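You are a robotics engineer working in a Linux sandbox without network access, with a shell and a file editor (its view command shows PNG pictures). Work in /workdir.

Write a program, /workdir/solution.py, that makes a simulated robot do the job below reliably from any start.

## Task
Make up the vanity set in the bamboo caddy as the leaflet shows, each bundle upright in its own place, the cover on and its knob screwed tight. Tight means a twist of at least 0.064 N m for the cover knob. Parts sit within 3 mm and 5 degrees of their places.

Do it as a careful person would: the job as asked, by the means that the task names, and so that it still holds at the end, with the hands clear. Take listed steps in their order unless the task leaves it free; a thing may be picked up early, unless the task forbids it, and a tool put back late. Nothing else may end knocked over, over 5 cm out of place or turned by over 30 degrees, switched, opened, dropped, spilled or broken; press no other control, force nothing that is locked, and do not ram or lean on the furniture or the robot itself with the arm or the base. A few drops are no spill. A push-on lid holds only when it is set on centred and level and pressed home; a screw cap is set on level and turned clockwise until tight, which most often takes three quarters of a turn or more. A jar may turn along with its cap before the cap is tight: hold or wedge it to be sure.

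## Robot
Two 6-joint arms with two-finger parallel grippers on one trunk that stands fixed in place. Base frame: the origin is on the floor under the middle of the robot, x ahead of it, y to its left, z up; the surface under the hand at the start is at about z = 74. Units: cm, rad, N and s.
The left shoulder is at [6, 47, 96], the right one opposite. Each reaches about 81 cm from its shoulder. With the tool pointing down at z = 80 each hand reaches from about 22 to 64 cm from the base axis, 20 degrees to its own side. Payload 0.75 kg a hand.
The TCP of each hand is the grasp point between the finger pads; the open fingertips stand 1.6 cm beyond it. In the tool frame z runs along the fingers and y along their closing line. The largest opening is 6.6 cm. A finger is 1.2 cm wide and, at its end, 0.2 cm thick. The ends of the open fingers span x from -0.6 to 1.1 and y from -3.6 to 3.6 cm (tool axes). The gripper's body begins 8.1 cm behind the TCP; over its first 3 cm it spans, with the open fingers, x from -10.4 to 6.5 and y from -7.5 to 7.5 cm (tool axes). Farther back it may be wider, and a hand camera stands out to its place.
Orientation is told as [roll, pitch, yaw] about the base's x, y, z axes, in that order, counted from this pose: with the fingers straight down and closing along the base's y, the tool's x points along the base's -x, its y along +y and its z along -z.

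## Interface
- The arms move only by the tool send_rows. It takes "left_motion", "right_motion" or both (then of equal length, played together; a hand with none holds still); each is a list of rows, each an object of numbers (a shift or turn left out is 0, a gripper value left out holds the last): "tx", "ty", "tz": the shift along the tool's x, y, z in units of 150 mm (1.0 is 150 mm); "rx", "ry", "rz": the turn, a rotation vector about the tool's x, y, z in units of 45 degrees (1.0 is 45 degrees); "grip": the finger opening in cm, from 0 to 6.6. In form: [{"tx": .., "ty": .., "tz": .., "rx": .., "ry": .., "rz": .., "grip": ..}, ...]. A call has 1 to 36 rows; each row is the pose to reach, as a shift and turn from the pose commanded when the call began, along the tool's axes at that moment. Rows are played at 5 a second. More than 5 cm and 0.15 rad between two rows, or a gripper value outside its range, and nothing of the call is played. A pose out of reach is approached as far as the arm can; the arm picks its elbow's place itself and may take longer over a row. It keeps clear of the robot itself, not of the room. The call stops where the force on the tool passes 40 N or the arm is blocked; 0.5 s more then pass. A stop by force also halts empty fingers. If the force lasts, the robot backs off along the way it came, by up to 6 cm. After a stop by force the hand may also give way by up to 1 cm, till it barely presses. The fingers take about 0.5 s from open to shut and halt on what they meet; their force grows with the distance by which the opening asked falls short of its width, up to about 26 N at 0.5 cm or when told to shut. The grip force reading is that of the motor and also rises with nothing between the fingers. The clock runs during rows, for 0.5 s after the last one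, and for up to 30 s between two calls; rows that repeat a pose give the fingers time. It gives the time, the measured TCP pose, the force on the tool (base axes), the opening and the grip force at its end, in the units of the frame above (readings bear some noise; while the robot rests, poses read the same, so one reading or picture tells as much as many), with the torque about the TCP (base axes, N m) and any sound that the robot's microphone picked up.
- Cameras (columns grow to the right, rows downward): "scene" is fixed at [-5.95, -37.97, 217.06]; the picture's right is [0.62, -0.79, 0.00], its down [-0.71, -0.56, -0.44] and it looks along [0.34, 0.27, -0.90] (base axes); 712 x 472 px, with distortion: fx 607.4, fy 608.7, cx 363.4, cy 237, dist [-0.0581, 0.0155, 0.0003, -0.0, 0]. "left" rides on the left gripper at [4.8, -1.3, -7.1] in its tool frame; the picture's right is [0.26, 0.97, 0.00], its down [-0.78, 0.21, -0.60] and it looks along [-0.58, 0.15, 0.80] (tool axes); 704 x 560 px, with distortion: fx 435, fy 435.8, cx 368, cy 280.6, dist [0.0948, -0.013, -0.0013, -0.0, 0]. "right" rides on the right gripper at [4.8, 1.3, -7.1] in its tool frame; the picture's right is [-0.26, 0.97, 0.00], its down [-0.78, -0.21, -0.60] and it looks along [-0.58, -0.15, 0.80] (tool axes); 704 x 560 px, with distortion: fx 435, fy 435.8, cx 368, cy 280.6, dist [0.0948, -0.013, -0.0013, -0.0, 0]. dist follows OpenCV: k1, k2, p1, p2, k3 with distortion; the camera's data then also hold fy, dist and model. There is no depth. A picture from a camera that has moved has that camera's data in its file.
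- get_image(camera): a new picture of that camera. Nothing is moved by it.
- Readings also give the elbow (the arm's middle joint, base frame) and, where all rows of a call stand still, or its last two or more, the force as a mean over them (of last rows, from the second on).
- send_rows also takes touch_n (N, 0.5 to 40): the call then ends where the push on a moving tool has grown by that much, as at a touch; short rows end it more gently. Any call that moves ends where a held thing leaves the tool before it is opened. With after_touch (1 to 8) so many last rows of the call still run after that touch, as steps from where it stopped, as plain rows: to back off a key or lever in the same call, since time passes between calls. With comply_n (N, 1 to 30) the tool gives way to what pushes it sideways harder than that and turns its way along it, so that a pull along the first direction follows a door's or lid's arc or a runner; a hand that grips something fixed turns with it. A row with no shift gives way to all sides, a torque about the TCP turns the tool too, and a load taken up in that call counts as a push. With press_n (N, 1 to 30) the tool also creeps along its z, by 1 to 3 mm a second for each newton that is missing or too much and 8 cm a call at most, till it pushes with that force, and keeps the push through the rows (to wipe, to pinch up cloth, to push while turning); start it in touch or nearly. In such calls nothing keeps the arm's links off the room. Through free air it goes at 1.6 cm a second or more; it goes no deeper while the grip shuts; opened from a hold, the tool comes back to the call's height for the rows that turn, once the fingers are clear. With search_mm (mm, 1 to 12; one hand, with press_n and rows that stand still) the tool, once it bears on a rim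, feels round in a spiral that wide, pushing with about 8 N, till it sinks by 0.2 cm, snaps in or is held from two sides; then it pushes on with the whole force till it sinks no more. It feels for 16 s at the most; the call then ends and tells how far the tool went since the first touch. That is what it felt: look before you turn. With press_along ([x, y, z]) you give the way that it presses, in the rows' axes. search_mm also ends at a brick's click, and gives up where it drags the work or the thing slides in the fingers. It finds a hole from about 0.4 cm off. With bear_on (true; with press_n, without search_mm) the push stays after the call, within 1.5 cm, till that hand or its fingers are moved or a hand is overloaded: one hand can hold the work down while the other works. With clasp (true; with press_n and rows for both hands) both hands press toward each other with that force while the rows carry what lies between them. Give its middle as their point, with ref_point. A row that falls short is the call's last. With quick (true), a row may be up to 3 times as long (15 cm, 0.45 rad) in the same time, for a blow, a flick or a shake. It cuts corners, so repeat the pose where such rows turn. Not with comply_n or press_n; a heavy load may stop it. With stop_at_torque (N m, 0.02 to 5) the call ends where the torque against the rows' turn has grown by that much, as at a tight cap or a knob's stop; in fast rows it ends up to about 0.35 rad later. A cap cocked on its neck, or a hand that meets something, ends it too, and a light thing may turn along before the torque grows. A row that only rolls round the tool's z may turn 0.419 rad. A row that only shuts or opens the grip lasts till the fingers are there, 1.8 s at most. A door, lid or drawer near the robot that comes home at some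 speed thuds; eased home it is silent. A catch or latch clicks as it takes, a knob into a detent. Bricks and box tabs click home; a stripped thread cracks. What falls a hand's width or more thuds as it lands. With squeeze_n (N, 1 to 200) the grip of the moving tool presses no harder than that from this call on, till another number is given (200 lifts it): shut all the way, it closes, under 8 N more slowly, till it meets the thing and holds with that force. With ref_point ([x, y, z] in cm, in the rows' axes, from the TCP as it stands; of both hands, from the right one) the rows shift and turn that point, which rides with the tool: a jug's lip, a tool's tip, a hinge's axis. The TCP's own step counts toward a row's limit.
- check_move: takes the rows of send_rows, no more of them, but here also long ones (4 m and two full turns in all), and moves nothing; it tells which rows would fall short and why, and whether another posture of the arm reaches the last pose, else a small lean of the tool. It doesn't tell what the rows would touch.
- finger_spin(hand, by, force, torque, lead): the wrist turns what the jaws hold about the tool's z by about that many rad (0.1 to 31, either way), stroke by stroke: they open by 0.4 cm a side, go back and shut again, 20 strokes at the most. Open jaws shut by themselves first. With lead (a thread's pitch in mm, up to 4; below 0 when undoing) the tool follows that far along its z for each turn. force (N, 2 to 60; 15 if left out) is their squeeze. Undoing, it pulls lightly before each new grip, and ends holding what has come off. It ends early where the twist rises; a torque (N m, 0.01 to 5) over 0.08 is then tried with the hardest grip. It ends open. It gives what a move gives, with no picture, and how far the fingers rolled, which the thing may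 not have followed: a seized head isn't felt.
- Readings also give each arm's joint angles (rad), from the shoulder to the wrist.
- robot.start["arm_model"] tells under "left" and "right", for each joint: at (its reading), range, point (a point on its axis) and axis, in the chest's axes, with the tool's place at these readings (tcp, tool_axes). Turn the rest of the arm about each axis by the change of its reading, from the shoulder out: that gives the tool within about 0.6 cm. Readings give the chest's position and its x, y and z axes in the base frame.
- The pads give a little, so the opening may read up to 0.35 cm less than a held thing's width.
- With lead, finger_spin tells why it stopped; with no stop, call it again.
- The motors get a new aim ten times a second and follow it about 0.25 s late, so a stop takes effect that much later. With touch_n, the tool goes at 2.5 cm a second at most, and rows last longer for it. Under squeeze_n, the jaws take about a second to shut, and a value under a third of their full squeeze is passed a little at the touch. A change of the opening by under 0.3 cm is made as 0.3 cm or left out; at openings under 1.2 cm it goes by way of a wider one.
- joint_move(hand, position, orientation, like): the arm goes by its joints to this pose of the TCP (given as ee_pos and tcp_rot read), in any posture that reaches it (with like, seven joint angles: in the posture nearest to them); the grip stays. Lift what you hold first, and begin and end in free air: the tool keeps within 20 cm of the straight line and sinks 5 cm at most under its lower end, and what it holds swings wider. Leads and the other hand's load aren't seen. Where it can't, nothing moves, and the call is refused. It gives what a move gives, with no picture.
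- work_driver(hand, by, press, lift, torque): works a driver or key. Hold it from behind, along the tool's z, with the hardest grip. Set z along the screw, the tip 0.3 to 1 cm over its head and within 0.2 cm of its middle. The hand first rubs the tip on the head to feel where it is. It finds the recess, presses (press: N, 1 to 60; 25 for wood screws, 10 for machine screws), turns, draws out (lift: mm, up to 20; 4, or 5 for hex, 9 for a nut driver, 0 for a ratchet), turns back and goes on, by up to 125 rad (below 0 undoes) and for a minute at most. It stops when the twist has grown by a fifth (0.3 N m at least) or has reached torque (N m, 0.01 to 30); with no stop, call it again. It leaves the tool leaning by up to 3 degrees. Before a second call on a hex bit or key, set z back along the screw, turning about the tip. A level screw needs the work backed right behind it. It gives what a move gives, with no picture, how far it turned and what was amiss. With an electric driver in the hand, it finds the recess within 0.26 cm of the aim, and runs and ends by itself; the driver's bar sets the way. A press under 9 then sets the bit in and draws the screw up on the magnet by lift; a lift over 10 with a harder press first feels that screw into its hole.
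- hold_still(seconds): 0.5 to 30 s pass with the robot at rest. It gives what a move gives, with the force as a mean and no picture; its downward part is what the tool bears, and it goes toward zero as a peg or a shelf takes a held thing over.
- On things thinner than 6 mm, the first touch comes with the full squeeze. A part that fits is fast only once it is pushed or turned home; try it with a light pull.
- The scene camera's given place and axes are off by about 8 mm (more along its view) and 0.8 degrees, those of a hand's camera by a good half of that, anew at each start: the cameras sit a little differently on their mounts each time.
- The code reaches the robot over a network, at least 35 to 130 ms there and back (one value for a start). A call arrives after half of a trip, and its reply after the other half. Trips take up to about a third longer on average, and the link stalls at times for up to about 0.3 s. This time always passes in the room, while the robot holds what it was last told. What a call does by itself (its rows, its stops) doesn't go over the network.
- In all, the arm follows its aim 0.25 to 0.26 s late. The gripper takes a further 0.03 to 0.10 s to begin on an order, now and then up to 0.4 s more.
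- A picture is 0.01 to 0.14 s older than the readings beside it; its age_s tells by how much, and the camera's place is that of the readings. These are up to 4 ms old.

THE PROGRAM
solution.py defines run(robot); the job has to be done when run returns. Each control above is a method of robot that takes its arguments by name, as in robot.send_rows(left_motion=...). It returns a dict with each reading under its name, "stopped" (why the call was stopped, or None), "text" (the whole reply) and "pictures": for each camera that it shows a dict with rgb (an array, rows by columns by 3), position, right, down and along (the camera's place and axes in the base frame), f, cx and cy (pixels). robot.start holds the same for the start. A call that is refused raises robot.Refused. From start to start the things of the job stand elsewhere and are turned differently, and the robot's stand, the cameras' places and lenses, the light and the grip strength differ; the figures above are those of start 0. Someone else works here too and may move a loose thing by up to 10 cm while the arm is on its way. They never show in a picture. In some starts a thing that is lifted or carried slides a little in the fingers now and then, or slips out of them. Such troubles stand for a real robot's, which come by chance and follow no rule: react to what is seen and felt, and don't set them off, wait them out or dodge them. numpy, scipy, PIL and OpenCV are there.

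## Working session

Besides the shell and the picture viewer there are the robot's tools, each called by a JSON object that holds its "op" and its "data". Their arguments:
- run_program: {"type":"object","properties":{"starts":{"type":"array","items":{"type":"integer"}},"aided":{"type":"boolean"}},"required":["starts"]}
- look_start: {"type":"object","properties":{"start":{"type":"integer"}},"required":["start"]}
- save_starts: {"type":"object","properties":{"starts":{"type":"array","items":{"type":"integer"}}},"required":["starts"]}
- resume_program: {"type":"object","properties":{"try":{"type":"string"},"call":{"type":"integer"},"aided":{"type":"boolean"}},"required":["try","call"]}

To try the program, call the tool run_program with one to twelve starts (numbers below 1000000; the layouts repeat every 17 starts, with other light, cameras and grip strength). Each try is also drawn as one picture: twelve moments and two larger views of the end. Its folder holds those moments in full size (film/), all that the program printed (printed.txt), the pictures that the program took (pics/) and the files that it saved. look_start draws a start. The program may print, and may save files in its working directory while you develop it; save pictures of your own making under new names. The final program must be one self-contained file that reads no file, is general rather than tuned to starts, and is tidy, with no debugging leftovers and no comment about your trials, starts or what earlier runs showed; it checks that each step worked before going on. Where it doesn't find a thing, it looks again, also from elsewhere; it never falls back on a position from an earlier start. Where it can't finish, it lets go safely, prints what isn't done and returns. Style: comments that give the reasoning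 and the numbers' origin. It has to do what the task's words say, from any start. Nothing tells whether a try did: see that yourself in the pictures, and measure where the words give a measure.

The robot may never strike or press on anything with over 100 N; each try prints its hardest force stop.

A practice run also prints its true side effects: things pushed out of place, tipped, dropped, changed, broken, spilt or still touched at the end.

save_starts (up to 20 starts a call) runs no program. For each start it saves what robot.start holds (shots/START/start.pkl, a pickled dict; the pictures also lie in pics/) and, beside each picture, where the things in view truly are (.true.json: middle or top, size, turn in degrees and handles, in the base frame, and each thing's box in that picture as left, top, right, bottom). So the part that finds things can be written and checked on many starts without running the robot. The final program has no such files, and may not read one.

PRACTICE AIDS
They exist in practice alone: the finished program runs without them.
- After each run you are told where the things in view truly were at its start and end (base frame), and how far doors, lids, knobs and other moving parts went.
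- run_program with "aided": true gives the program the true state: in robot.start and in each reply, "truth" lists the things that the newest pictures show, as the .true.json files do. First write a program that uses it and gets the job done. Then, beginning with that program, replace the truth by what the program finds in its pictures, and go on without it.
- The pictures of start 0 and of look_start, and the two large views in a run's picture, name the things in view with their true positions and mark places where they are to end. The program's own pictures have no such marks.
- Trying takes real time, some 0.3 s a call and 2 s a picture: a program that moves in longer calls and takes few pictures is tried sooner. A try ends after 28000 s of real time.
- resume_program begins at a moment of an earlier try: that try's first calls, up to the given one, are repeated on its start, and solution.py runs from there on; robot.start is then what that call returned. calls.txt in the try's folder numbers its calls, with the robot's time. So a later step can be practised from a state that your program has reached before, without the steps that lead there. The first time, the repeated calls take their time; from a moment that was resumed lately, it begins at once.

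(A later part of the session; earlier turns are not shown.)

```bash
cd /workdir && cat src/30_vision.py src/35_search.py
```

```text
# ---------------------------------------------------------------------------
# Fitting a shape's edges to a picture.
# ---------------------------------------------------------------------------

def sample(image, where):
    """Bilinear lookup at an array of (column, row) places."""
    flat = np.ascontiguousarray(where, np.float32).reshape(-1, 2)
    padded = np.zeros((-(-len(flat) // 1024) * 1024, 2), np.float32)  # remap limits a side's length
    padded[:len(flat)] = flat
    values = cv2.remap(image, padded.reshape(-1, 1024, 2), None, cv2.INTER_LINEAR,
                       borderMode=cv2.BORDER_REPLICATE)
    return values.reshape(len(padded), -1)[:len(flat)].reshape(*where.shape[:-1], -1)


class Picture:
    """A camera's picture with its lens."""

    def __init__(self, data):
        self.rgb = data["rgb"]
        self.size = np.array(self.rgb.shape[1::-1])
        self.focal = np.array([data["f"], data.get("fy", data["f"])])
        self.centre = np.array([data["cx"], data["cy"]])
        self.dist = np.array(data.get("dist", np.zeros(5)), float)
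        axes = Rotation.from_matrix(np.array([data["right"], data["down"], data["along"]]).T)
        self.told_pose = pose(data["position"], axes.as_matrix())
        # Added before colours are divided, so that grain in dark places stays small.
        self.floor = 0.08 * float(np.median(self.rgb)) + 3
        self.smooth = cv2.GaussianBlur(np.float32(self.rgb), (0, 0), 0.7)

    def project(self, points):
        """Pixels of points given in the camera's frame."""
        xy = points[..., :2] / np.maximum(points[..., 2:], 0.1)
        x, y = xy[..., 0], xy[..., 1]
        k1, k2, p1, p2, k3 = self.dist
        r2 = np.minimum(x * x + y * y, 2.0)
        gain = 1 + r2 * (k1 + r2 * (k2 + r2 * k3))
        bent = np.stack([x * gain + 2 * p1 * x * y + p2 * (r2 + 2 * x * x),
                         y * gain + 2 * p2 * x * y + p1 * (r2 + 2 * y * y)], -1)
        return bent * self.focal + self.centre

    def rays(self, pixels):
        """Unit rays, in the camera's frame, through pixels."""
        pixels = np.asarray(pixels, float)
        points = np.concatenate([(pixels - self.centre) / self.focal, np.ones_like(pixels[..., :1])], -1)
        for _ in range(5):
            points[..., :2] += (pixels - self.project(points)) / self.focal
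        return unit(points)

    def inside(self, pixels, margin=4):
        return ((pixels > margin) & (pixels < self.size - 1 - margin)).all(-1)

    @lru_cache(maxsize=4)
    def reduced(self, times):
        """The picture with pixels that are so many times as wide."""
        if times <= 1:
            return self
        small = copy(self)
        small.size, small.focal, small.centre = self.size // times, self.focal / times, (self.centre + 0.5) / times - 0.5
        width, height = small.size * times
        small.rgb = cv2.resize(np.float32(self.rgb[:height, :width]), small.size, interpolation=cv2.INTER_AREA)
        small.smooth = cv2.GaussianBlur(small.rgb, (0, 0), 0.7)
        return small

    @lru_cache(maxsize=12)
    def steps(self, blur):
        """Gradients of log colour at this blur, scaled to the height of a step, for every blur-th pixel."""
        log = np.log(cv2.GaussianBlur(np.float32(self.rgb), (0, 0), blur) + self.floor)
        gain = np.hypot(blur, 1.0) * np.sqrt(2 * np.pi) / 8
        return [cv2.Sobel(log, cv2.CV_32F, *order, scale=gain)[::blur, ::blur].copy() for order in ((1, 0), (0, 1))]


class Edges:
    """The edge points of one thing that a camera should see, and the colour step across each."""

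    def __init__(self, picture, camera, shape, place, others, blur=1.0, most=600):
        seen = inverse(camera) @ place
        eye = inverse(seen)[:3, 3]
        fronts = (np.einsum("nij,nj->ni", shape.faces, eye - shape.points) > 0).sum(1)
        facing = (fronts == 1) | ((fronts == 2) & shape.sharp)
        points = carry(seen, shape.points)
        index = np.flatnonzero((facing | (shape.materials == MATERIAL["clear"])) & (points[:, 2] > 2)
                               & picture.inside(picture.project(points)))[:5 * most]
        points = points[index]
        distance = np.linalg.norm(points, axis=1)
        ray = unit(points)
        across = np.cross(ray, shape.tangents[index] @ seen[:3, :3].T)
        end_on = np.linalg.norm(across, axis=1) < 0.15
        across = unit(across) * (0.7 + 0.7 * blur) / picture.focal[0]
        rays = unit(np.vstack([ray, ray - across, ray + across])) @ camera[:3, :3].T
        depth, material, normal, layers, owner = trace([(shape, place)] + others, camera[:3, 3], rays)
        colour = np.log(shade(material, normal, layers) + 8).reshape(3, -1, 3)
        depth, owner, material = depth.reshape(3, -1), owner.reshape(3, -1), material.reshape(3, -1)
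        hidden = (depth[0] < distance - 0.12) | ((owner > 0) & (depth < distance)).any(0)
        step = colour[2] - colour[1]
        # Behind an edge of the same material it is shadowed, by about a third.
        alike = material[1] == material[2]
        hits = (rays * depth.reshape(-1, 1)).reshape(3, -1, 3)
        apart = np.abs(((hits[2] - hits[1]) * normal.reshape(3, -1, 3)[1:]).sum(-1)).max(0) > 0.2
        shadowed = alike & apart & (owner[1:] == 0).any(0) & (material[1] != MATERIAL["robot"])
        step -= (0.35 * shadowed * np.clip(depth[2] - depth[1], -1, 1))[:, None]
        # Shadows make brightness less telling than hue (Fisher's weighting).
        grey = step.mean(1, keepdims=True)
        weighted = (step - grey) + grey * np.where(alike, 1.0, 0.15)[:, None]
        self.filter = unit(weighted)
        self.height = (self.filter * step).sum(1)
        keep = np.flatnonzero(~hidden & ~end_on & (self.height > 0.04) & (shape.creased | ~alike | apart))
        # Points that crowd together in the picture say the same, so one of them is enough.
        cells = np.c_[picture.project(points[keep]) / 3, unit(across[keep]) * np.sign(grey[keep])].round()
        keep = keep[np.sort(np.unique(cells, axis=0, return_index=True)[1])][:most]
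        self.index, self.filter, self.height = index[keep], self.filter[keep], self.height[keep]
        self.points = shape.points[self.index]
        self.pixels = picture.project(points[keep])
        along = picture.project(points[keep] + 0.01 * shape.tangents[self.index] @ seen[:3, :3].T) - self.pixels
        normals = unit(along[:, ::-1] * [1, -1])
        outward = picture.project(ray[keep] + across[keep]) - self.pixels
        self.normals = normals * np.sign((normals * outward).sum(1))[:, None]

    def __len__(self):
        return len(self.index)

    def scores(self, picture, seen, blur):
        """How well the edges lie on the picture's steps, for each of many poses as seen from the camera."""
        pixels = picture.project(carry(seen, self.points).astype(np.float32))
        gx, gy = ((sample(g, pixels / blur) * self.filter.astype(np.float32)).sum(-1) for g in picture.steps(blur))
        nx, ny = self.normals.T
        response = np.maximum(gx * nx + gy * ny - 0.7 * np.abs(gx * ny - gy * nx), 0)
        response /= response + 0.4 * self.height
        return np.where(picture.inside(pixels, 0), response, 0.15).mean(1)

    def locate(self, picture, reach):
        """Each edge's offset along its normal, in pixels, and how clear it is (0 to 1)."""
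        offsets = np.arange(-reach - 1, reach + 1.01, 0.5)
        lines = self.pixels[:, None] + self.normals[:, None] * offsets[:, None]
        aside = 1.5 * self.normals[:, None, ::-1] * [1, -1]
        profile = sum(sample(picture.smooth, lines + k * aside) for k in (-1, 0, 1)) / 3
        profile /= profile.mean(1, keepdims=True) + picture.floor
        profile = np.einsum("nkc,nc->nk", profile, self.filter)
        slope = 3.0 * (profile[:, 2:] - profile[:, :-2]) / self.height[:, None]
        before, here, after = slope[:, :-2], slope[:, 1:-1], slope[:, 2:]
        clearness = np.where((here >= before) & (here > after), np.maximum(here, 0), 0)
        clearness /= clearness + 0.4
        offsets = offsets[2:-2]
        best = (clearness * np.exp(-0.5 * (offsets / reach) ** 2)).argmax(1)
        pick = np.arange(len(best)), best
        bend = np.minimum(before[pick] - 2 * here[pick] + after[pick], -1e-9)
        fine = np.clip(0.5 * (before[pick] - after[pick]) / bend, -1, 1)
        return offsets[best] + 0.5 * fine, clearness[pick]

    def jacobian(self, picture, seen):
        """Pixels along each normal for a unit of each part of the thing's twist."""
        now = picture.project(carry(seen, self.points))
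        moved = [picture.project(carry(nudge(seen, twist), self.points)) for twist in 1e-4 * np.eye(6)]
        return np.einsum("knc,nc->nk", np.array(moved) - now, self.normals) / 1e-4


class Fit:
    """Where a thing lies in one picture.

    spread is the covariance of the twist by which it may be off the expected
    place. The result is that twist, the information that the edges gave about
    it, and the share of the edges that were found (support). Without rng there
    is no search, and the thing is only sought within a few pixels.
    """

    def __init__(self, picture, camera, shape, place, others, spread, rng):
        self.twist, self.information, self.pull = np.zeros(6), np.zeros((6, 6)), np.zeros(6)
        self.support, self.count, self.merit = 0.0, 0, 0.0
        self.camera, self.shape, self.place, self.others = camera, shape, place, others
        self.seen = inverse(camera) @ place
        # A rough outline is sought in a picture so coarse that it looks smooth.
        self.picture = picture.reduced(round(shape.roughness * picture.focal[0] / length(self.seen[:3, 3])))
        self.spread = spread + 1e-9 * np.eye(6)
        self.stiffness = np.linalg.inv(self.spread)
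        if rng is None or self.search(rng):
            self.polish()

    def edges(self, blur, most):
        return Edges(self.picture, self.camera, self.shape, nudge(self.place, self.twist), self.others, blur, most)

    def blur_for(self, edges, spread):
        jacobian = edges.jacobian(self.picture, nudge(self.seen, self.twist))
        return np.sqrt(np.einsum("ni,ij,nj->n", jacobian, spread, jacobian).mean())

    def search(self, rng):
        """Draw twists, keep the best and draw again around them, ever sharper."""
        edges = self.edges(1.0, 150)
        if len(edges) < 8:
            return False
        spread, elite, blur = self.spread * 1.5, self.twist[None], None
        width = self.blur_for(edges, spread)
        for stage in range(12):
            if width < 1.0:
                break
            level = next((b for b in (8, 4, 2) if width > 2.0 * b), 1)
            if level != blur or stage == 1:
                blur, edges = level, self.edges(min(level, 3), 150)
                if len(edges) < 8:
                    return False
            count = int(np.clip(150 * width, 300, 3000)) if stage == 0 else 500
            twists = np.vstack([elite, elite[rng.integers(len(elite), size=count)]
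                                + rng.multivariate_normal(np.zeros(6), spread, count, method="eigh")])
            score = edges.scores(self.picture, nudge(self.seen, twists), blur)
            score -= 0.003 * np.einsum("ni,ij,nj->n", twists, self.stiffness, twists)
            elite = twists[np.argsort(-score)[:12]]
            self.twist = elite[0]
            # The next draws stay wide in the directions that the picture says little about.
            jacobian = edges.jacobian(self.picture, nudge(self.seen, self.twist))
            width *= 0.55 if stage else 0.35
            spread = np.linalg.inv(2 * self.stiffness + 5 * jacobian.T @ jacobian / len(edges) / width ** 2)
        return True

    def polish(self):
        """Least squares on the edges' offsets, with outliers weighted down."""
        for reach, scale in ((4, 2.0), (3, 1.0), (2, 0.7)):
            edges = self.edges(1.0, 500)
            if len(edges) < 8:
                return
            offset, clearness = edges.locate(self.picture, reach)
            jacobian = edges.jacobian(self.picture, nudge(self.seen, self.twist))
            # Neighbours share their errors: 60 points at most count as independent, at 0.5 px each.
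            worth = min(1.0, 60 / len(edges)) / 0.5 ** 2
            change = np.zeros(6)
            for _ in range(5):
                miss = offset - jacobian @ change
                weight = worth * clearness ** 2 / (1 + (miss / scale) ** 2) ** 2
                information = jacobian.T @ (weight[:, None] * jacobian)
                pull = jacobian.T @ (weight * offset)
                change = np.linalg.solve(information + self.stiffness, pull - self.stiffness @ self.twist)
            self.information, self.pull = information, pull + information @ self.twist
            self.twist = self.twist + change
        good = (np.abs(offset - jacobian @ change) < 1.2) & (clearness > 0.4)
        self.support, self.count, self.merit = good.mean(), len(edges), (clearness * good - 0.15).sum()

    def sight(self):
        """The thing's pose from the camera, with the information and pull about a twist from there."""
        return nudge(self.seen, self.twist), self.information, self.pull - self.information @ self.twist


class StudFit:
    """Where the cover's stud shows: a patch of its outline that differs from all around it."""

    GRAIN = 0.04  # cm a pixel in the patch

    def __init__(self, picture, camera, place, others, spread):
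        self.information, self.pull, self.support = np.zeros((6, 6)), np.zeros(6), 0.0
        middle = carry(place, STUD.middle)
        distance, ray = length(middle - camera[:3, 3]), unit(middle - camera[:3, 3])
        hidden = trace(others, camera[:3, 3], unit(carry(place, STUD.points) - camera[:3, 3]))[0].min() < distance
        if hidden or ray @ camera[:3, 2] < 0.5 or not picture.inside(picture.project(ray @ camera[:3, :3]), 20):
            return
        across = (camera[:3, :3] @ swing(UP, ray @ camera[:3, :3]))[:, :2].T
        slopes = across @ place[:3, :3] @ adjoint(pose(-STUD.middle))[:3]
        doubt = slopes @ spread @ slopes.T + 0.05 ** 2 * np.eye(2)
        reach = int((min(3.5 * np.sqrt(doubt.diagonal().max()), 4) + 1.5) / self.GRAIN)
        grid = np.stack(np.meshgrid(*[np.arange(-reach, reach + 1) * self.GRAIN] * 2), -1)
        patch = sample(picture.smooth, picture.project(carry(inverse(camera), middle + grid @ across)))
        patch = np.clip(60 * np.log(patch + picture.floor) - 90, 0, 255).astype(np.uint8)
        odd = cv2.absdiff(patch, cv2.medianBlur(patch, 45)).mean(-1, dtype=np.float32) / 60
        odd = np.minimum(cv2.morphologyEx(odd, cv2.MORPH_CLOSE, np.ones((3, 3))) / 0.12, 1)
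        outline = cv2.convexHull(np.float32((carry(place, STUD.points) - middle) @ across.T / self.GRAIN + 25))
        inner = cv2.fillConvexPoly(np.zeros((51, 51), np.float32), np.int32(16 * outline), 1, shift=4)
        ring = cv2.dilate(inner, cv2.getStructuringElement(cv2.MORPH_ELLIPSE, (15, 15))) - inner
        score = cv2.filter2D(odd, -1, inner / inner.sum() - ring / ring.sum())
        best = (score - 0.012 * np.einsum("ijk,kl,ijl->ij", grid, np.linalg.inv(doubt), grid)).argmax()
        self.support, offset = score.flat[best], grid.reshape(-1, 2)[best]
        if self.support > 0.3:
            self.information, self.pull = slopes.T @ slopes / 0.06 ** 2, slopes.T @ offset / 0.06 ** 2


# ---------------------------------------------------------------------------
# Searching pictures for what may be anywhere.
# ---------------------------------------------------------------------------

def climb(score, low, high, count, rng, later=400):
    """The best of many random rows of numbers, bettered by drawing again around the leaders."""
    low, high = np.array(low, float), np.array(high, float)
    tries, width = rng.uniform(low, high, (count, len(low))), (high - low) / count ** (1 / np.count_nonzero(high - low))
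    for _ in range(7):
        scores = np.concatenate([score(part) for part in np.array_split(tries, len(tries) // 2000 + 1)])
        elite = tries[np.argsort(-scores)[:later // 12]]
        tries = np.vstack([elite, rng.choice(elite, later) + width * rng.normal(size=(later, len(low)))])
        width = width * 0.6
    return elite[0], scores.max()


def level_poses(rows, height):
    """Poses from rows of (x, y, yaw)."""
    return hinge(Z, rows[..., 2], np.stack([rows[..., 0], rows[..., 1], height + 0 * rows[..., 0]], -1))


def resting_spread(place, slide, spin=0.03, rise=0.04, tilt=0.008):
    """The doubt about a thing that rests on something: it can slide and spin, but hardly rise or tilt."""
    axes = adjoint(pose(axes=place[:3, :3].T))
    return axes @ spread_of(slide, slide, rise, tilt, tilt, spin) @ axes.T


def outline(half_x, half_y, count=12):
    """Points around a rectangle in the xy plane."""
    marks = np.linspace(-0.9, 0.9, count)
    ring = [point for side in SIDES for mark in marks for point in ((mark, side, 0), (side, mark, 0))]
    return np.array(ring) * (half_x, half_y, 0)


def rim_contrast(picture, image, seen, half, band):
    """By how much an image is higher just inside a rectangle than just outside, all along it."""
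    inner, outer = (picture.project(carry(seen, outline(half[0] + a * band, half[1] + a * band))) for a in SIDES)
    return (sample(image, inner) - sample(image, outer))[..., 0] * picture.inside(outer, 0)


def find_board(picture, rng):
    """The caddy's frame in the base frame. The mat is half as bright as the table around it."""
    dark = -np.log(cv2.GaussianBlur(picture.smooth.mean(-1), (0, 0), 2) + picture.floor)

    def score(rows):
        seen = inverse(picture.told_pose) @ level_poses(rows, MAT_HEIGHT) @ pose((*BOARD_MIDDLE, 0))
        return sum(np.clip(rim_contrast(picture, dark, seen, BOARD_HALF, band), -0.2, 0.4).mean(-1) for band in (0.7, 2.5))

    row, contrast = climb(score, (25, -30, -2.2), (70, 30, -0.9), 12000, rng)
    if contrast < 0.3:
        raise Trouble("the board is not found")
    return level_poses(row, MAT_HEIGHT)


def find_leaflet(view, rng):
    """The pose of the leaflet's sheet, which is brighter than the room and full of print; or None."""
    picture, camera = view.picture, view.camera
    light = np.log(picture.smooth.mean(-1) + picture.floor)
    paper = cv2.morphologyEx(light, cv2.MORPH_CLOSE, np.ones((5, 5)))
    lines = np.clip((paper - light - 0.05) / 0.15, 0, 1)
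    reach = int(3.0 * picture.focal[0] / length(camera[:3, 3])) | 1
    busy = np.minimum(cv2.blur(lines, (reach, reach)) / 0.08, 1)
    face = np.array([(x, y, 0) for x in np.linspace(-0.9, 0.9, 10) for y in np.linspace(-0.9, 0.9, 7)]) * LEAFLET_HALF

    def sheets(rows):
        return level_poses(rows, 0) @ hinge(X, LEAFLET_LEAN) @ pose((0, LEAFLET_HALF[1], 0))

    def score(rows):
        seen = inverse(camera) @ sheets(rows)
        pixels = picture.project(carry(seen, face))
        return (((sample(busy, pixels)[..., 0] - 0.3) * picture.inside(pixels, 0)).mean(-1)
                + rim_contrast(picture, busy, seen, LEAFLET_HALF, 2.0).mean(-1)
                + 3 * np.clip(rim_contrast(picture, paper, seen, LEAFLET_HALF, 0.5), -0.1, 0.15).mean(-1))

    place = sheets(climb(score, (-30, 17, -0.7), (30, 45, 0.7), 6000, rng)[0])
    for scale in (1, 0.4):
        fit = Fit(picture, camera, LEAFLET, place, [], scale ** 2 * resting_spread(place, 2, 0.12, 0.3, 0.01), rng)
        place = nudge(place, fit.twist)
    return place if fit.support > 0.6 else None


def level_at(points):
    """The height of the caddy's floor, the mat or the table under points."""
    inside = (np.abs(points[..., :2]) < (7.4, 2.2)).all(-1)
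    return np.where((np.abs(points[..., :2] - BOARD_MIDDLE) < BOARD_HALF).all(-1), CADDY_FLOOR * inside, TABLE_TOP)


class Cues:
    """A small copy of a view: where it shows a thing's colours instead of the known scenery's."""

    def __init__(self, view, scenery, shape):
        picture = view.picture
        self.view, self.step = view, 3 if view.arm else 2
        pixels = np.stack(np.meshgrid(*(np.arange(0, size, self.step) for size in picture.size)), -1)
        colour = np.log(sample(cv2.blur(picture.smooth, (self.step, self.step)), pixels) + 3)
        rays = picture.rays(pixels).reshape(-1, 3) @ view.camera[:3, :3].T
        depth, material, normal, layers, _ = trace(scenery + view.hands, view.camera[:3, 3], rays)
        expected = np.log(shade(material, normal, layers) + 3).reshape(colour.shape)
        material = material.reshape(colour.shape[:2])
        self.depth = np.float32(np.where(material == MATERIAL["robot"], 0, depth.reshape(material.shape)))
        # The mat sets the white balance. The table's and the paper's own tints are taken as they show.
        near = depth.reshape(material.shape) < (depth[material.ravel() != MATERIAL["robot"]].min() + 45)
        grounds = [material == MATERIAL[name] for name in ("mat", "table", "paper")]
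        for number, ground in enumerate(g for g in grounds if (g & near).sum() > 150):
            cast = np.median((colour - expected)[ground & near], 0)
            if number:
                expected[ground] += cast
            else:
                colour = colour - cast
        rest = colour - expected
        kinds = {solid.material for solid in shape.solids}
        if MATERIAL["clear"] in kinds:
            # Clear plastic lightens the mat by about a quarter, and tints light things green by 6 %.
            lighter, greener = rest.mean(-1) / 0.25, (rest[..., 1] - rest[..., 0]) / 0.06
            pale = (material == MATERIAL["table"]) | (material == MATERIAL["paper"])
            cue = np.where(pale, greener, lighter * (material == MATERIAL["mat"])) * (hue_gap(rest) < 0.12)
            self.depth[~pale & (material != MATERIAL["mat"])] = 0
        else:
            fore = np.min([oddness(colour - np.log(PALETTE[kind] + 3), 0.09, 0.6, 0.35) for kind in kinds], 0)
            cue = (np.minimum(oddness(rest, 0.05, 0.25, 0.2), 3) - fore) / 1.5
        self.cue = np.float32(np.clip(cue, 0, 1))

    def at(self, points):
        """The cue at points in space, and whether each is in sight."""
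        local = carry(np.float32(inverse(self.view.camera)), points)
        pixels = self.view.picture.project(local)
        cue, depth = sample(np.dstack([self.cue, self.depth]), pixels / self.step).T
        seen = self.view.picture.inside(pixels, 0) & (local[:, 2] > 5) & (length(local) < depth)
        return cue * seen, seen


def hue_gap(difference):
    return length(difference - difference.mean(-1, keepdims=True))


def oddness(difference, hue, darker, lighter):
    """How far a difference of log colours lies beyond what tint, shade and light explain."""
    light = difference.mean(-1)
    return np.hypot(hue_gap(difference) / hue, np.maximum(np.maximum(-darker - light, light - lighter), 0) / 0.1)


class Hull:
    """For each cell of the space over the table, the share of views that show a thing's colours there."""

    CELL = 0.6

    def __init__(self, thing, cues, low, high):
        self.low = np.array(low, float)
        grid = np.stack(np.meshgrid(*(np.arange(a, b, self.CELL, dtype=np.float32) for a, b in zip(low, high)),
                                    indexing="ij"), -1)
        votes, voters = np.sum([c.at(grid.reshape(-1, 3)) for c in cues], 0)
        self.share = np.pad((votes / (voters + 0.7)).reshape(grid.shape[:3]), 1)
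        skin = thing.skin()
        skin = skin[np.random.default_rng(0).permutation(len(skin))[:48]]
        self.inner, self.outer = skin * (1 - 0.45 / np.maximum(thing.half, 0.6)), skin * (1 + 0.9 / thing.half)

    def score(self, places):
        """How much more the thing's colours show just inside it than just outside."""
        shares = []
        for points in (self.inner, self.outer):
            index = np.rint((carry(places, points) - self.low) / self.CELL + 1).astype(int)
            shares.append(self.share[tuple(np.moveaxis(np.clip(index, 0, np.array(self.share.shape) - 1), -1, 0))].mean(-1))
        return shares[0] - shares[1]
```

```bash
cd /workdir && cat src/40_arm.py src/45_motion.py src/50_room.py
```

```text
# ---------------------------------------------------------------------------
# An arm: where its hand truly is, and how to get it somewhere.
# ---------------------------------------------------------------------------

# Each joint's axis and its place on the link before, as arm_model tells them.
LINKS = ((Z, (0, 0, 0)), (Y, (0, 0, 0)), (Y, (5.955, 0, 30)),
         (Z, (0, 0, 30)), (Y, (0, 0, 0)), (Z, (0, 0, 19.97)))
HAND_LENGTH = 19.97
# The joints' ranges, less the errors of their readings. The elbow stays 0.3 rad
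# short of straight and the wrist 0.3 rad from its singular pose.
LOWEST = np.array([-2.8, -1.6, 0.5, -2.8, 0.3, -2.9])
HIGHEST = np.array([2.8, 1.19, 2.9, 2.8, 2.12, 2.9])
FINGERS_DOWN = np.diag([-1.0, 1.0, -1.0])
OPEN = 6.6
# The fingers' inner faces fall back from their tips, so they bear on their last centimetres.
PAD, TIP, CORNER = np.array([0.35, 0.0, 0.8]), np.array([0.35, 0.0, 1.4]), np.array([0.9, 0.0, 1.65])


def chain(q):
    """The frames behind the six joints, from the shoulder; the last is the tool."""
    frames = [np.eye(4)]
    for joint, (axis, place) in enumerate(LINKS):
        frames.append(frames[-1] @ hinge(axis, q[..., joint], place))
    return np.stack(frames[1:], -3)


def angles_for(tool):
    """The joint angles, elbow up, for a tool pose in the shoulder's frame."""
    x, y, z = np.moveaxis(tool[..., :3, 3] - HAND_LENGTH * tool[..., :3, 2], -1, 0)
    upper, crook = np.hypot(5.955, 30), np.arctan2(5.955, 30)
    bend = np.arccos(np.clip((x * x + y * y + z * z - upper ** 2 - 30 ** 2) / (60 * upper), -1, 1))
    waist = np.arctan2(y, x)
    shoulder = np.arctan2(np.hypot(x, y), z) - np.arctan2(30 * np.sin(bend), upper + 30 * np.cos(bend)) - crook
    rest = hinge(Y, -shoulder - bend - crook) @ hinge(Z, -waist) @ tool
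    return np.stack([waist, shoulder, bend + crook, np.arctan2(rest[..., 1, 2], rest[..., 0, 2]),
                     np.arccos(np.clip(rest[..., 2, 2], -1, 1)),
                     np.arctan2(rest[..., 2, 1], -rest[..., 2, 0])], -1)


def joint_twists(frames):
    """The twist, in the frame around the arm, that a radian of each joint gives."""
    return np.stack([adjoint(frames[..., joint, :, :])[..., 3 + axis]
                     for joint, (axis, _) in enumerate(LINKS)], -1)


def within_range(q):
    return ((q > LOWEST) & (q < HIGHEST)).all(-1)


class Calibration:
    """Takes joint readings to true poses in the caddy's frame.

    The readings are off by the arm's stand, by an offset in each joint and by
    the seats of fingers and camera. These 24 errors are fitted to every sight
    of the board and of the fingers; then about 0.3 mm are left.
    """

    PRIOR = spread_of([2, 2, 0.8], [0.012, 0.012, 0.025],       # stand, as the scene camera tells it
                      [0.04, 0.015, 0.015, 0.08, 0.04, 0.05],    # joints
                      [0.08] * 3, [0.004] * 3,                   # fingers
                      [0.45] * 3, [0.007] * 3)                   # camera
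    JOINT_NOISE = 0.0006  # rad; the readings come in steps of 0.0015

    def __init__(self, shoulder, mount):
        self.told_shoulder, self.told_mount = shoulder, mount
        self.errors, self.spread = np.zeros(24), self.PRIOR
        self.board_sights, self.finger_sights = [], []
        self.apply()

    def apply(self):
        stand, self.offsets, tip, seat = self.errors.reshape(4, 6)
        self.shoulder = nudge(np.eye(4), stand) @ self.told_shoulder
        self.tip, self.mount = nudge(np.eye(4), tip), nudge(self.told_mount, seat)

    def frames(self, q):
        return self.shoulder @ chain(q + self.offsets)

    def tool(self, q):
        return self.frames(q)[..., -1, :, :] @ self.tip

    def angles(self, tool):
        return angles_for(inverse(self.shoulder) @ tool @ inverse(self.tip)) - self.offsets

    def slopes(self, q):
        """The camera's pose, and its twist in the caddy's frame for a unit of each error."""
        frames = self.frames(q)
        tool = frames[..., -1, :, :] @ self.tip
        camera = tool @ self.mount
        stand = np.broadcast_to(np.eye(6), q.shape[:-1] + (6, 6))
        return camera, np.concatenate([stand, joint_twists(frames), adjoint(tool), adjoint(camera)], -1)

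    def noise(self, slopes):
        joints = slopes[..., 6:12] * self.JOINT_NOISE
        return joints @ np.swapaxes(joints, -1, -2)

    def camera(self, q):
        """The camera's pose, and the covariance of its twist in the caddy's frame."""
        camera, slopes = self.slopes(q)
        return camera, slopes @ self.spread @ slopes.T + 2 * self.noise(slopes)

    def solve(self):
        """Gauss-Newton over all sights; each is a seen pose with its information and pull."""
        for _ in range(3):
            information = np.linalg.inv(self.PRIOR)
            pull = -information @ self.errors
            for seen, known, drawn in self.finger_sights:
                slopes = np.hstack([np.zeros((6, 18)), -adjoint(self.mount)])
                information += slopes.T @ known @ slopes
                pull += slopes.T @ (drawn - known @ twist_between(seen, inverse(self.mount)))
            if self.board_sights:
                q, seen, known, drawn = map(np.array, zip(*self.board_sights))
                camera, slopes = self.slopes(q)
                miss = twist_between(seen, inverse(camera))[..., None]
                # Sights from other postures count less, so what the model lacks stays local.
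                distance = length((q - q[-1])[:, :5])[:, None, None]
                blend = np.linalg.inv(np.eye(6) + known @ self.noise(slopes) * (1 + 4 * distance))
                back = -np.swapaxes(slopes, 1, 2) @ blend
                information -= (back @ known @ slopes).sum(0)
                pull += (back @ (drawn[..., None] - known @ miss)).sum(0)[:, 0]
            self.spread = np.linalg.inv(information)
            self.errors = self.errors + self.spread @ pull
            self.apply()


def tool_slopes(q, point=(0, 0, 0)):
    """How a point of the tool shifts and turns, in the shoulder's axes, for a radian of each joint."""
    frames = chain(q)
    return adjoint(pose(-carry(frames[-1], point))) @ joint_twists(frames)


class Friction:
    """Learns, by a Kalman filter, how far each joint stays behind its command.

    A joint rests anywhere in a band around the command and is dragged by the
    band's edge. The state holds each band's half width, its middle, its sag
    for each cm of the hand's lever, and a twist by which the whole aim is off.
    """

    # The same move, made again and again, scatters by this much at the tool (cm, rad) and in each joint.
    TOOL_SCATTER, JOINT_SCATTER = spread_of([0.07] * 3, [0.0025] * 3), spread_of([0.0017] * 6)

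    def __init__(self):
        self.state = 1e-3 * np.r_[4, 13, 6.5, 1.5, 1.3, 4, np.zeros(6), 0, 0.2, 0.07, 0, 0.3, 0, np.zeros(6)]
        self.spread = spread_of([0.001] * 6, [0.004] * 6, [0.0001] * 6, [0.15] * 3, [0.005] * 3)

    @staticmethod
    def slopes(q, direction):
        lever = -tool_slopes(q, (0, 0, -HAND_LENGTH / 2))[2]
        return np.hstack([-np.eye(6) * direction, np.eye(6), np.diag(lever), np.linalg.inv(tool_slopes(q))])

    def lag(self, q, direction):
        return self.slopes(q, direction) @ self.state

    def learn(self, q, direction, lag, travel):
        self.spread[6:12, 6:12] += 0.0005 ** 2 * (0.1 + 4 * travel) * np.eye(6)
        moved = direction != 0
        slopes = self.slopes(q, direction)[moved]
        miss = lag[moved] - slopes @ self.state
        doubt = (slopes @ self.spread @ slopes.T + self.JOINT_SCATTER[moved][:, moved]
                 + slopes[:, 18:] @ self.TOOL_SCATTER @ slopes[:, 18:].T)
        doubt *= max(1, miss @ np.linalg.solve(doubt, miss) / 20)  # a touch, not friction
        gain = np.linalg.solve(doubt, slopes @ self.spread).T
        self.state = self.state + gain @ miss
        self.spread = self.spread - gain @ slopes @ self.spread


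def strides(path):
    """How far the tool goes between postures; a row may be 5 cm or 0.15 rad, so a radian counts 36 cm."""
    tools = chain(path)[:, -1]
    moves = twist_between(tools[:-1], tools[1:])
    return np.maximum(length(moves[:, :3]), 36 * length(moves[:, 3:]))


class Arm:
    """Moves one arm by joint paths, with the joints' friction made up for."""

    # N m for a radian between command and reading, from pushing on the mat.
    STIFFNESS = np.array([43.0, 265.0, 227.0, 10.0, 37.0, 10.0])

    def __init__(self, robot, side):
        self.robot, self.side = robot, side
        self.sign = 1 if side == "right" else -1
        self.shoulder = pose((6, -47 * self.sign, 96))
        self.park = np.array([0.22 * self.sign, -0.43, 2.1, 0, 1.48, 0.22 * self.sign])
        self.friction, self.model, self.load = Friction(), None, None
        self.read(robot.start)
        self.command, self.adrift = self.q.copy(), False

    def read(self, reply):
        # The third of the seven readings is a blank; the left arm counts its rolls the other way.
        self.q = np.delete(reply[self.side + "_joint angles"], 2) * [self.sign, 1, 1, self.sign, 1, self.sign]
        self.gap, self.reply = reply[self.side + "_finger_gap"], reply

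    @property
    def tool(self):
        return self.model.tool(self.q)

    def send(self, commands, grip=None, **options):
        """Play joint commands as rows, each told from the pose commanded before the call."""
        commands = np.vstack([self.command, commands])
        commands = np.vstack([np.linspace(a, b, int(way / 4.5) + 2)[1:]
                              for a, b, way in zip(commands, commands[1:], strides(commands))])
        for part in np.array_split(commands, -(-len(commands) // 36)):
            steps = twist_between(chain(self.command)[-1], chain(part)[:, -1]) / np.repeat([15, np.pi / 4], 3)
            rows = [dict(zip(("tx", "ty", "tz", "rx", "ry", "rz"), map(float, step))) for step in steps]
            if grip is not None:
                rows = [dict(row, grip=float(grip)) for row in rows]
            try:
                self.read(self.robot.send_rows(**{self.side + "_motion": rows}, **options))
            except self.robot.Refused as refusal:
                raise Trouble(f"a move was refused: {refusal}") from refusal
            self.command = part[-1]
            if self.reply["stopped"]:
                self.command = self.q.copy()  # as the robot does it after a stop
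                raise Trouble(self.reply["stopped"])
            if "out of reach" in self.reply["text"]:
                # The command now stands where the row fell short, which is not told.
                self.command, self.adrift = self.q - self.friction.lag(self.q, 0), True
                raise Trouble(f"the {self.side} arm fell short")

    def anchor(self):
        """Give the command as a pose in the base frame, so that it is known exactly again."""
        tool = self.shoulder @ chain(self.command)[-1]
        orientation = Rotation.from_matrix(tool[:3, :3] @ FINGERS_DOWN).as_euler("xyz")
        with suppress(self.robot.Refused):
            self.read(self.robot.joint_move(hand=self.side, position=tool[:3, 3].tolist(), orientation=orientation.tolist(),
                                            like=self.reply[self.side + "_joint angles"]))
            self.adrift, self.friction = False, Friction()

    def follow(self, path, step=3.5, grip=None, free=True, **options):
        """Go along a dense joint path, step cm a row at most, easing in and out. Free moves teach about friction."""
        path = np.vstack([self.q, path])
        way = np.r_[0, np.cumsum(strides(path) + 1e-9)]
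        count = int(np.ceil(way[-1] / step)) + (3 if way[-1] > 0.7 else 1)
        speeds = np.minimum(1, np.minimum(np.arange(1, count + 1), np.arange(count, 0, -1)) ** 1.5 / 5)
        marks = way[-1] * np.cumsum(speeds) / speeds.sum()
        rows = np.array([np.interp(marks, way, joint) for joint in path.T]).T
        dragged, command, direction, commands = self.q, self.command, np.zeros(6), []
        for row in rows:
            # A joint keeps its command until it has to move by more than the readings' error.
            moving = np.abs(row - dragged) > np.where(direction * (row - dragged) > 0, 0, 0.001)
            direction = np.where(moving, np.sign(row - dragged), direction)
            dragged = np.where(moving, row, dragged)
            command = np.where(moving, row - self.friction.lag(row, direction), command)
            commands.append(command)
        self.send(commands + [command] * (1 + (way[-1] > 3)), grip, **options)
        if free and direction.any():
            self.friction.learn(self.q, direction, self.q - command, length(self.q - path[0]))

    def straight(self, target, start=None):
        """The joint path on which the tool goes straight to a pose."""
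        start = self.tool if start is None else start
        twist = twist_between(start, target)
        count = int(length(twist[:3]) / 0.5 + length(twist[3:]) / 0.05) + 2
        return self.model.angles(between(start, target, np.linspace(0, 1, count)))

    def line(self, target, step=1.5, **options):
        path = self.straight(target)
        if not ((path > LOWEST - 0.12) & (path < HIGHEST + 0.03)).all():
            raise Trouble(f"the {self.side} arm does not reach")
        self.follow(path, step, **options)

    def aim(self, target, point=PAD, within=0.1, tries=5):
        """Bring a point of the tool over its place in the target pose, to within so many cm.

        Each move lands about 0.7 mm off at random, so it is made again until one is good.
        """
        for _ in range(tries):
            miss = carry(self.tool, point) - carry(target, point)
            if length(miss[:2]) < within and abs(miss[2]) < 0.17 and length(twist_between(self.tool, target)[3:]) < 0.02:
                return True
            self.line(target, 1.0)
        return False

    def press(self, force, shifts=((0, 0, 0),)):
        """Push down with a force (N) from where the tool is, by the joints' springs, through some shifts."""
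        slopes = adjoint(pose(-carry(self.tool, PAD))) @ joint_twists(self.model.frames(self.q))
        spring = -force * slopes[Z] / 100 / self.STIFFNESS
        path = self.model.angles(shifted(self.tool, np.array(shifts, float)))
        self.send(np.vstack([path, path[-1]]) + spring - self.friction.lag(self.q, np.tanh(spring / 0.002)))

    def relax(self):
        """Take out of the joints what spring their friction would not hold."""
        self.send([np.clip(self.command, *(self.q - self.friction.lag(self.q, 0.7 * side) for side in SIDES))])

    def grip(self, gap, squeeze=200):
        self.send([self.command] * 3, gap, squeeze_n=squeeze)
        for _ in range(4):
            before = self.gap
            if abs(before - gap) < 0.1:
                break
            self.send([self.command] * 2)
            if abs(self.gap - before) < 0.02:
                break

    def mount(self):
        """The camera's pose on the tool, as the robot tells it."""
        start = self.robot.start
        axes = Rotation.from_euler("xyz", start[self.side + "_tcp_rot"]).as_matrix() @ FINGERS_DOWN
        return inverse(pose(start[self.side + "_ee_pos"], axes)) @ Picture(start["pictures"][self.side]).told_pose


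# ---------------------------------------------------------------------------
# Keeping clear: the arm as balls, all else as boxes and cylinders.
# ---------------------------------------------------------------------------

class Blocks:
    """Obstacles, each a (pose, half sizes, round) triple."""

    def __init__(self, blocks):
        self.blocks = [(inverse(place).astype(np.float32), np.array(half, np.float32), is_round,
                        place[2, 3] + np.abs(place[2, :3]) @ half) for place, half, is_round in blocks]

    def distance(self, points, radii=0.0):
        """The gap (cm) from each ball to the nearest block or the table; 4 at most."""
        points = np.asarray(points, np.float32)
        radii = np.broadcast_to(radii, points.shape[:-1])
        low = points[..., 2] - radii
        gap = np.minimum(low - TABLE_TOP, 4.0)
        for back, half, is_round, top in self.blocks:
            near = low < top + 4
            out = np.abs(carry(back, points[near]))
            if is_round:
                out[:, 0], out[:, 1] = length(out[:, :2]), -9
            out -= half
            gap[near] = np.minimum(gap[near], length(np.maximum(out, 0)) + np.minimum(out.max(1), 0) - radii[near])
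        return gap


def block(xs, ys, zs):
    low, high = np.array([xs, ys, zs], float).T
    return pose((low + high) / 2), np.abs(high - low) / 2, False


MAT_BLOCK = block((-28, 28), (-14, 16), (-2, 0))
ANYWHERE = block((-50, 50), (-25, 30), (-2, 7.5))  # where a part may stand that is not found
BACK_OF_TABLE = block((-50, 50), (26, 60), (-2, 26))  # likewise for the leaflet
TRUNK_BLOCK = block((-40, 17.5), (-65, 65), (0, 83.8))  # in the base frame, as check_move outlines it
FIXED_BLOCKS = ([block((-8.1, 8.1), (a * 2.2, a * 2.9), (0, CADDY_RIM)) for a in SIDES]
                + [block((a * 7.4, a * 8.1), (-2.9, 2.9), (0, CADDY_RIM)) for a in SIDES]
                + [block((a * 6.7, a * 8.8), (-3.6, 3.6), (0, 0.95)) for a in SIDES]
                + [block((-8, 8), (-2.8, 2.8), (0, CADDY_FLOOR))]
                + [block((x - 1.1, x + 1.1), (y - 2.8, y + 2.8), (0, HOLDER_RIM)) for x, y in HOLDERS])


@lru_cache(maxsize=None)
def finger_points(gap):
    """Points on the fingers, closer together than a divider is thick plus twice the margin."""
    points = []
    for side in SIDES:
        tip, back = finger_corners(side, gap, 7.2).reshape(2, 4, 3)
        points += [ring for share in np.linspace(0, 1, 11) ** 1.3 for corners in [tip + share * (back - tip)]
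                   for ring in (corners, (corners + corners[[1, 3, 0, 2]]) / 2)]
    return np.vstack(points)


def hand_balls(gap, sign):
    """Rows of (x, y, z, radius) in the tool's frame: carriages, rail, bracket, camera, motor."""
    return np.array([(x, a * (gap / 2 + 2.6), -6.6, 1.7) for a in SIDES for x in (-1.3, 0.4)]
                    + [(x, y, -10.3, 2.4) for y in (-4.8, -1.6, 1.6, 4.8) for x in (-1.3, 1.0)]
                    + [(-5, 0, -11.2, 2.6), (-8, 0, -10.6, 2.8), (5.0, 1.3 * sign, -8.0, 1.8),
                       (0, 0, -14.5, 3.6), (0, 0, -19.5, 3.8)])


def arm_balls(arm, q, gap):
    """Centres and radii of the balls of an arm, without its fingers, at one or many postures."""
    frames = arm.model.frames(q)
    hand = hand_balls(gap, arm.sign)
    forearm = [(0, 0, z) for z in np.linspace(0, 25, 6)]
    upper = [(0, 0, z) for z in np.linspace(0, 30, 6)]
    centres = [carry(frames[..., 5, :, :], hand[:, :3]), carry(frames[..., 2, :, :], forearm),
               carry(frames[..., 1, :, :], upper)]
    return np.concatenate(centres, -2), np.r_[hand[:, 3], [4.0] * 6, [5.0] * 6]
```

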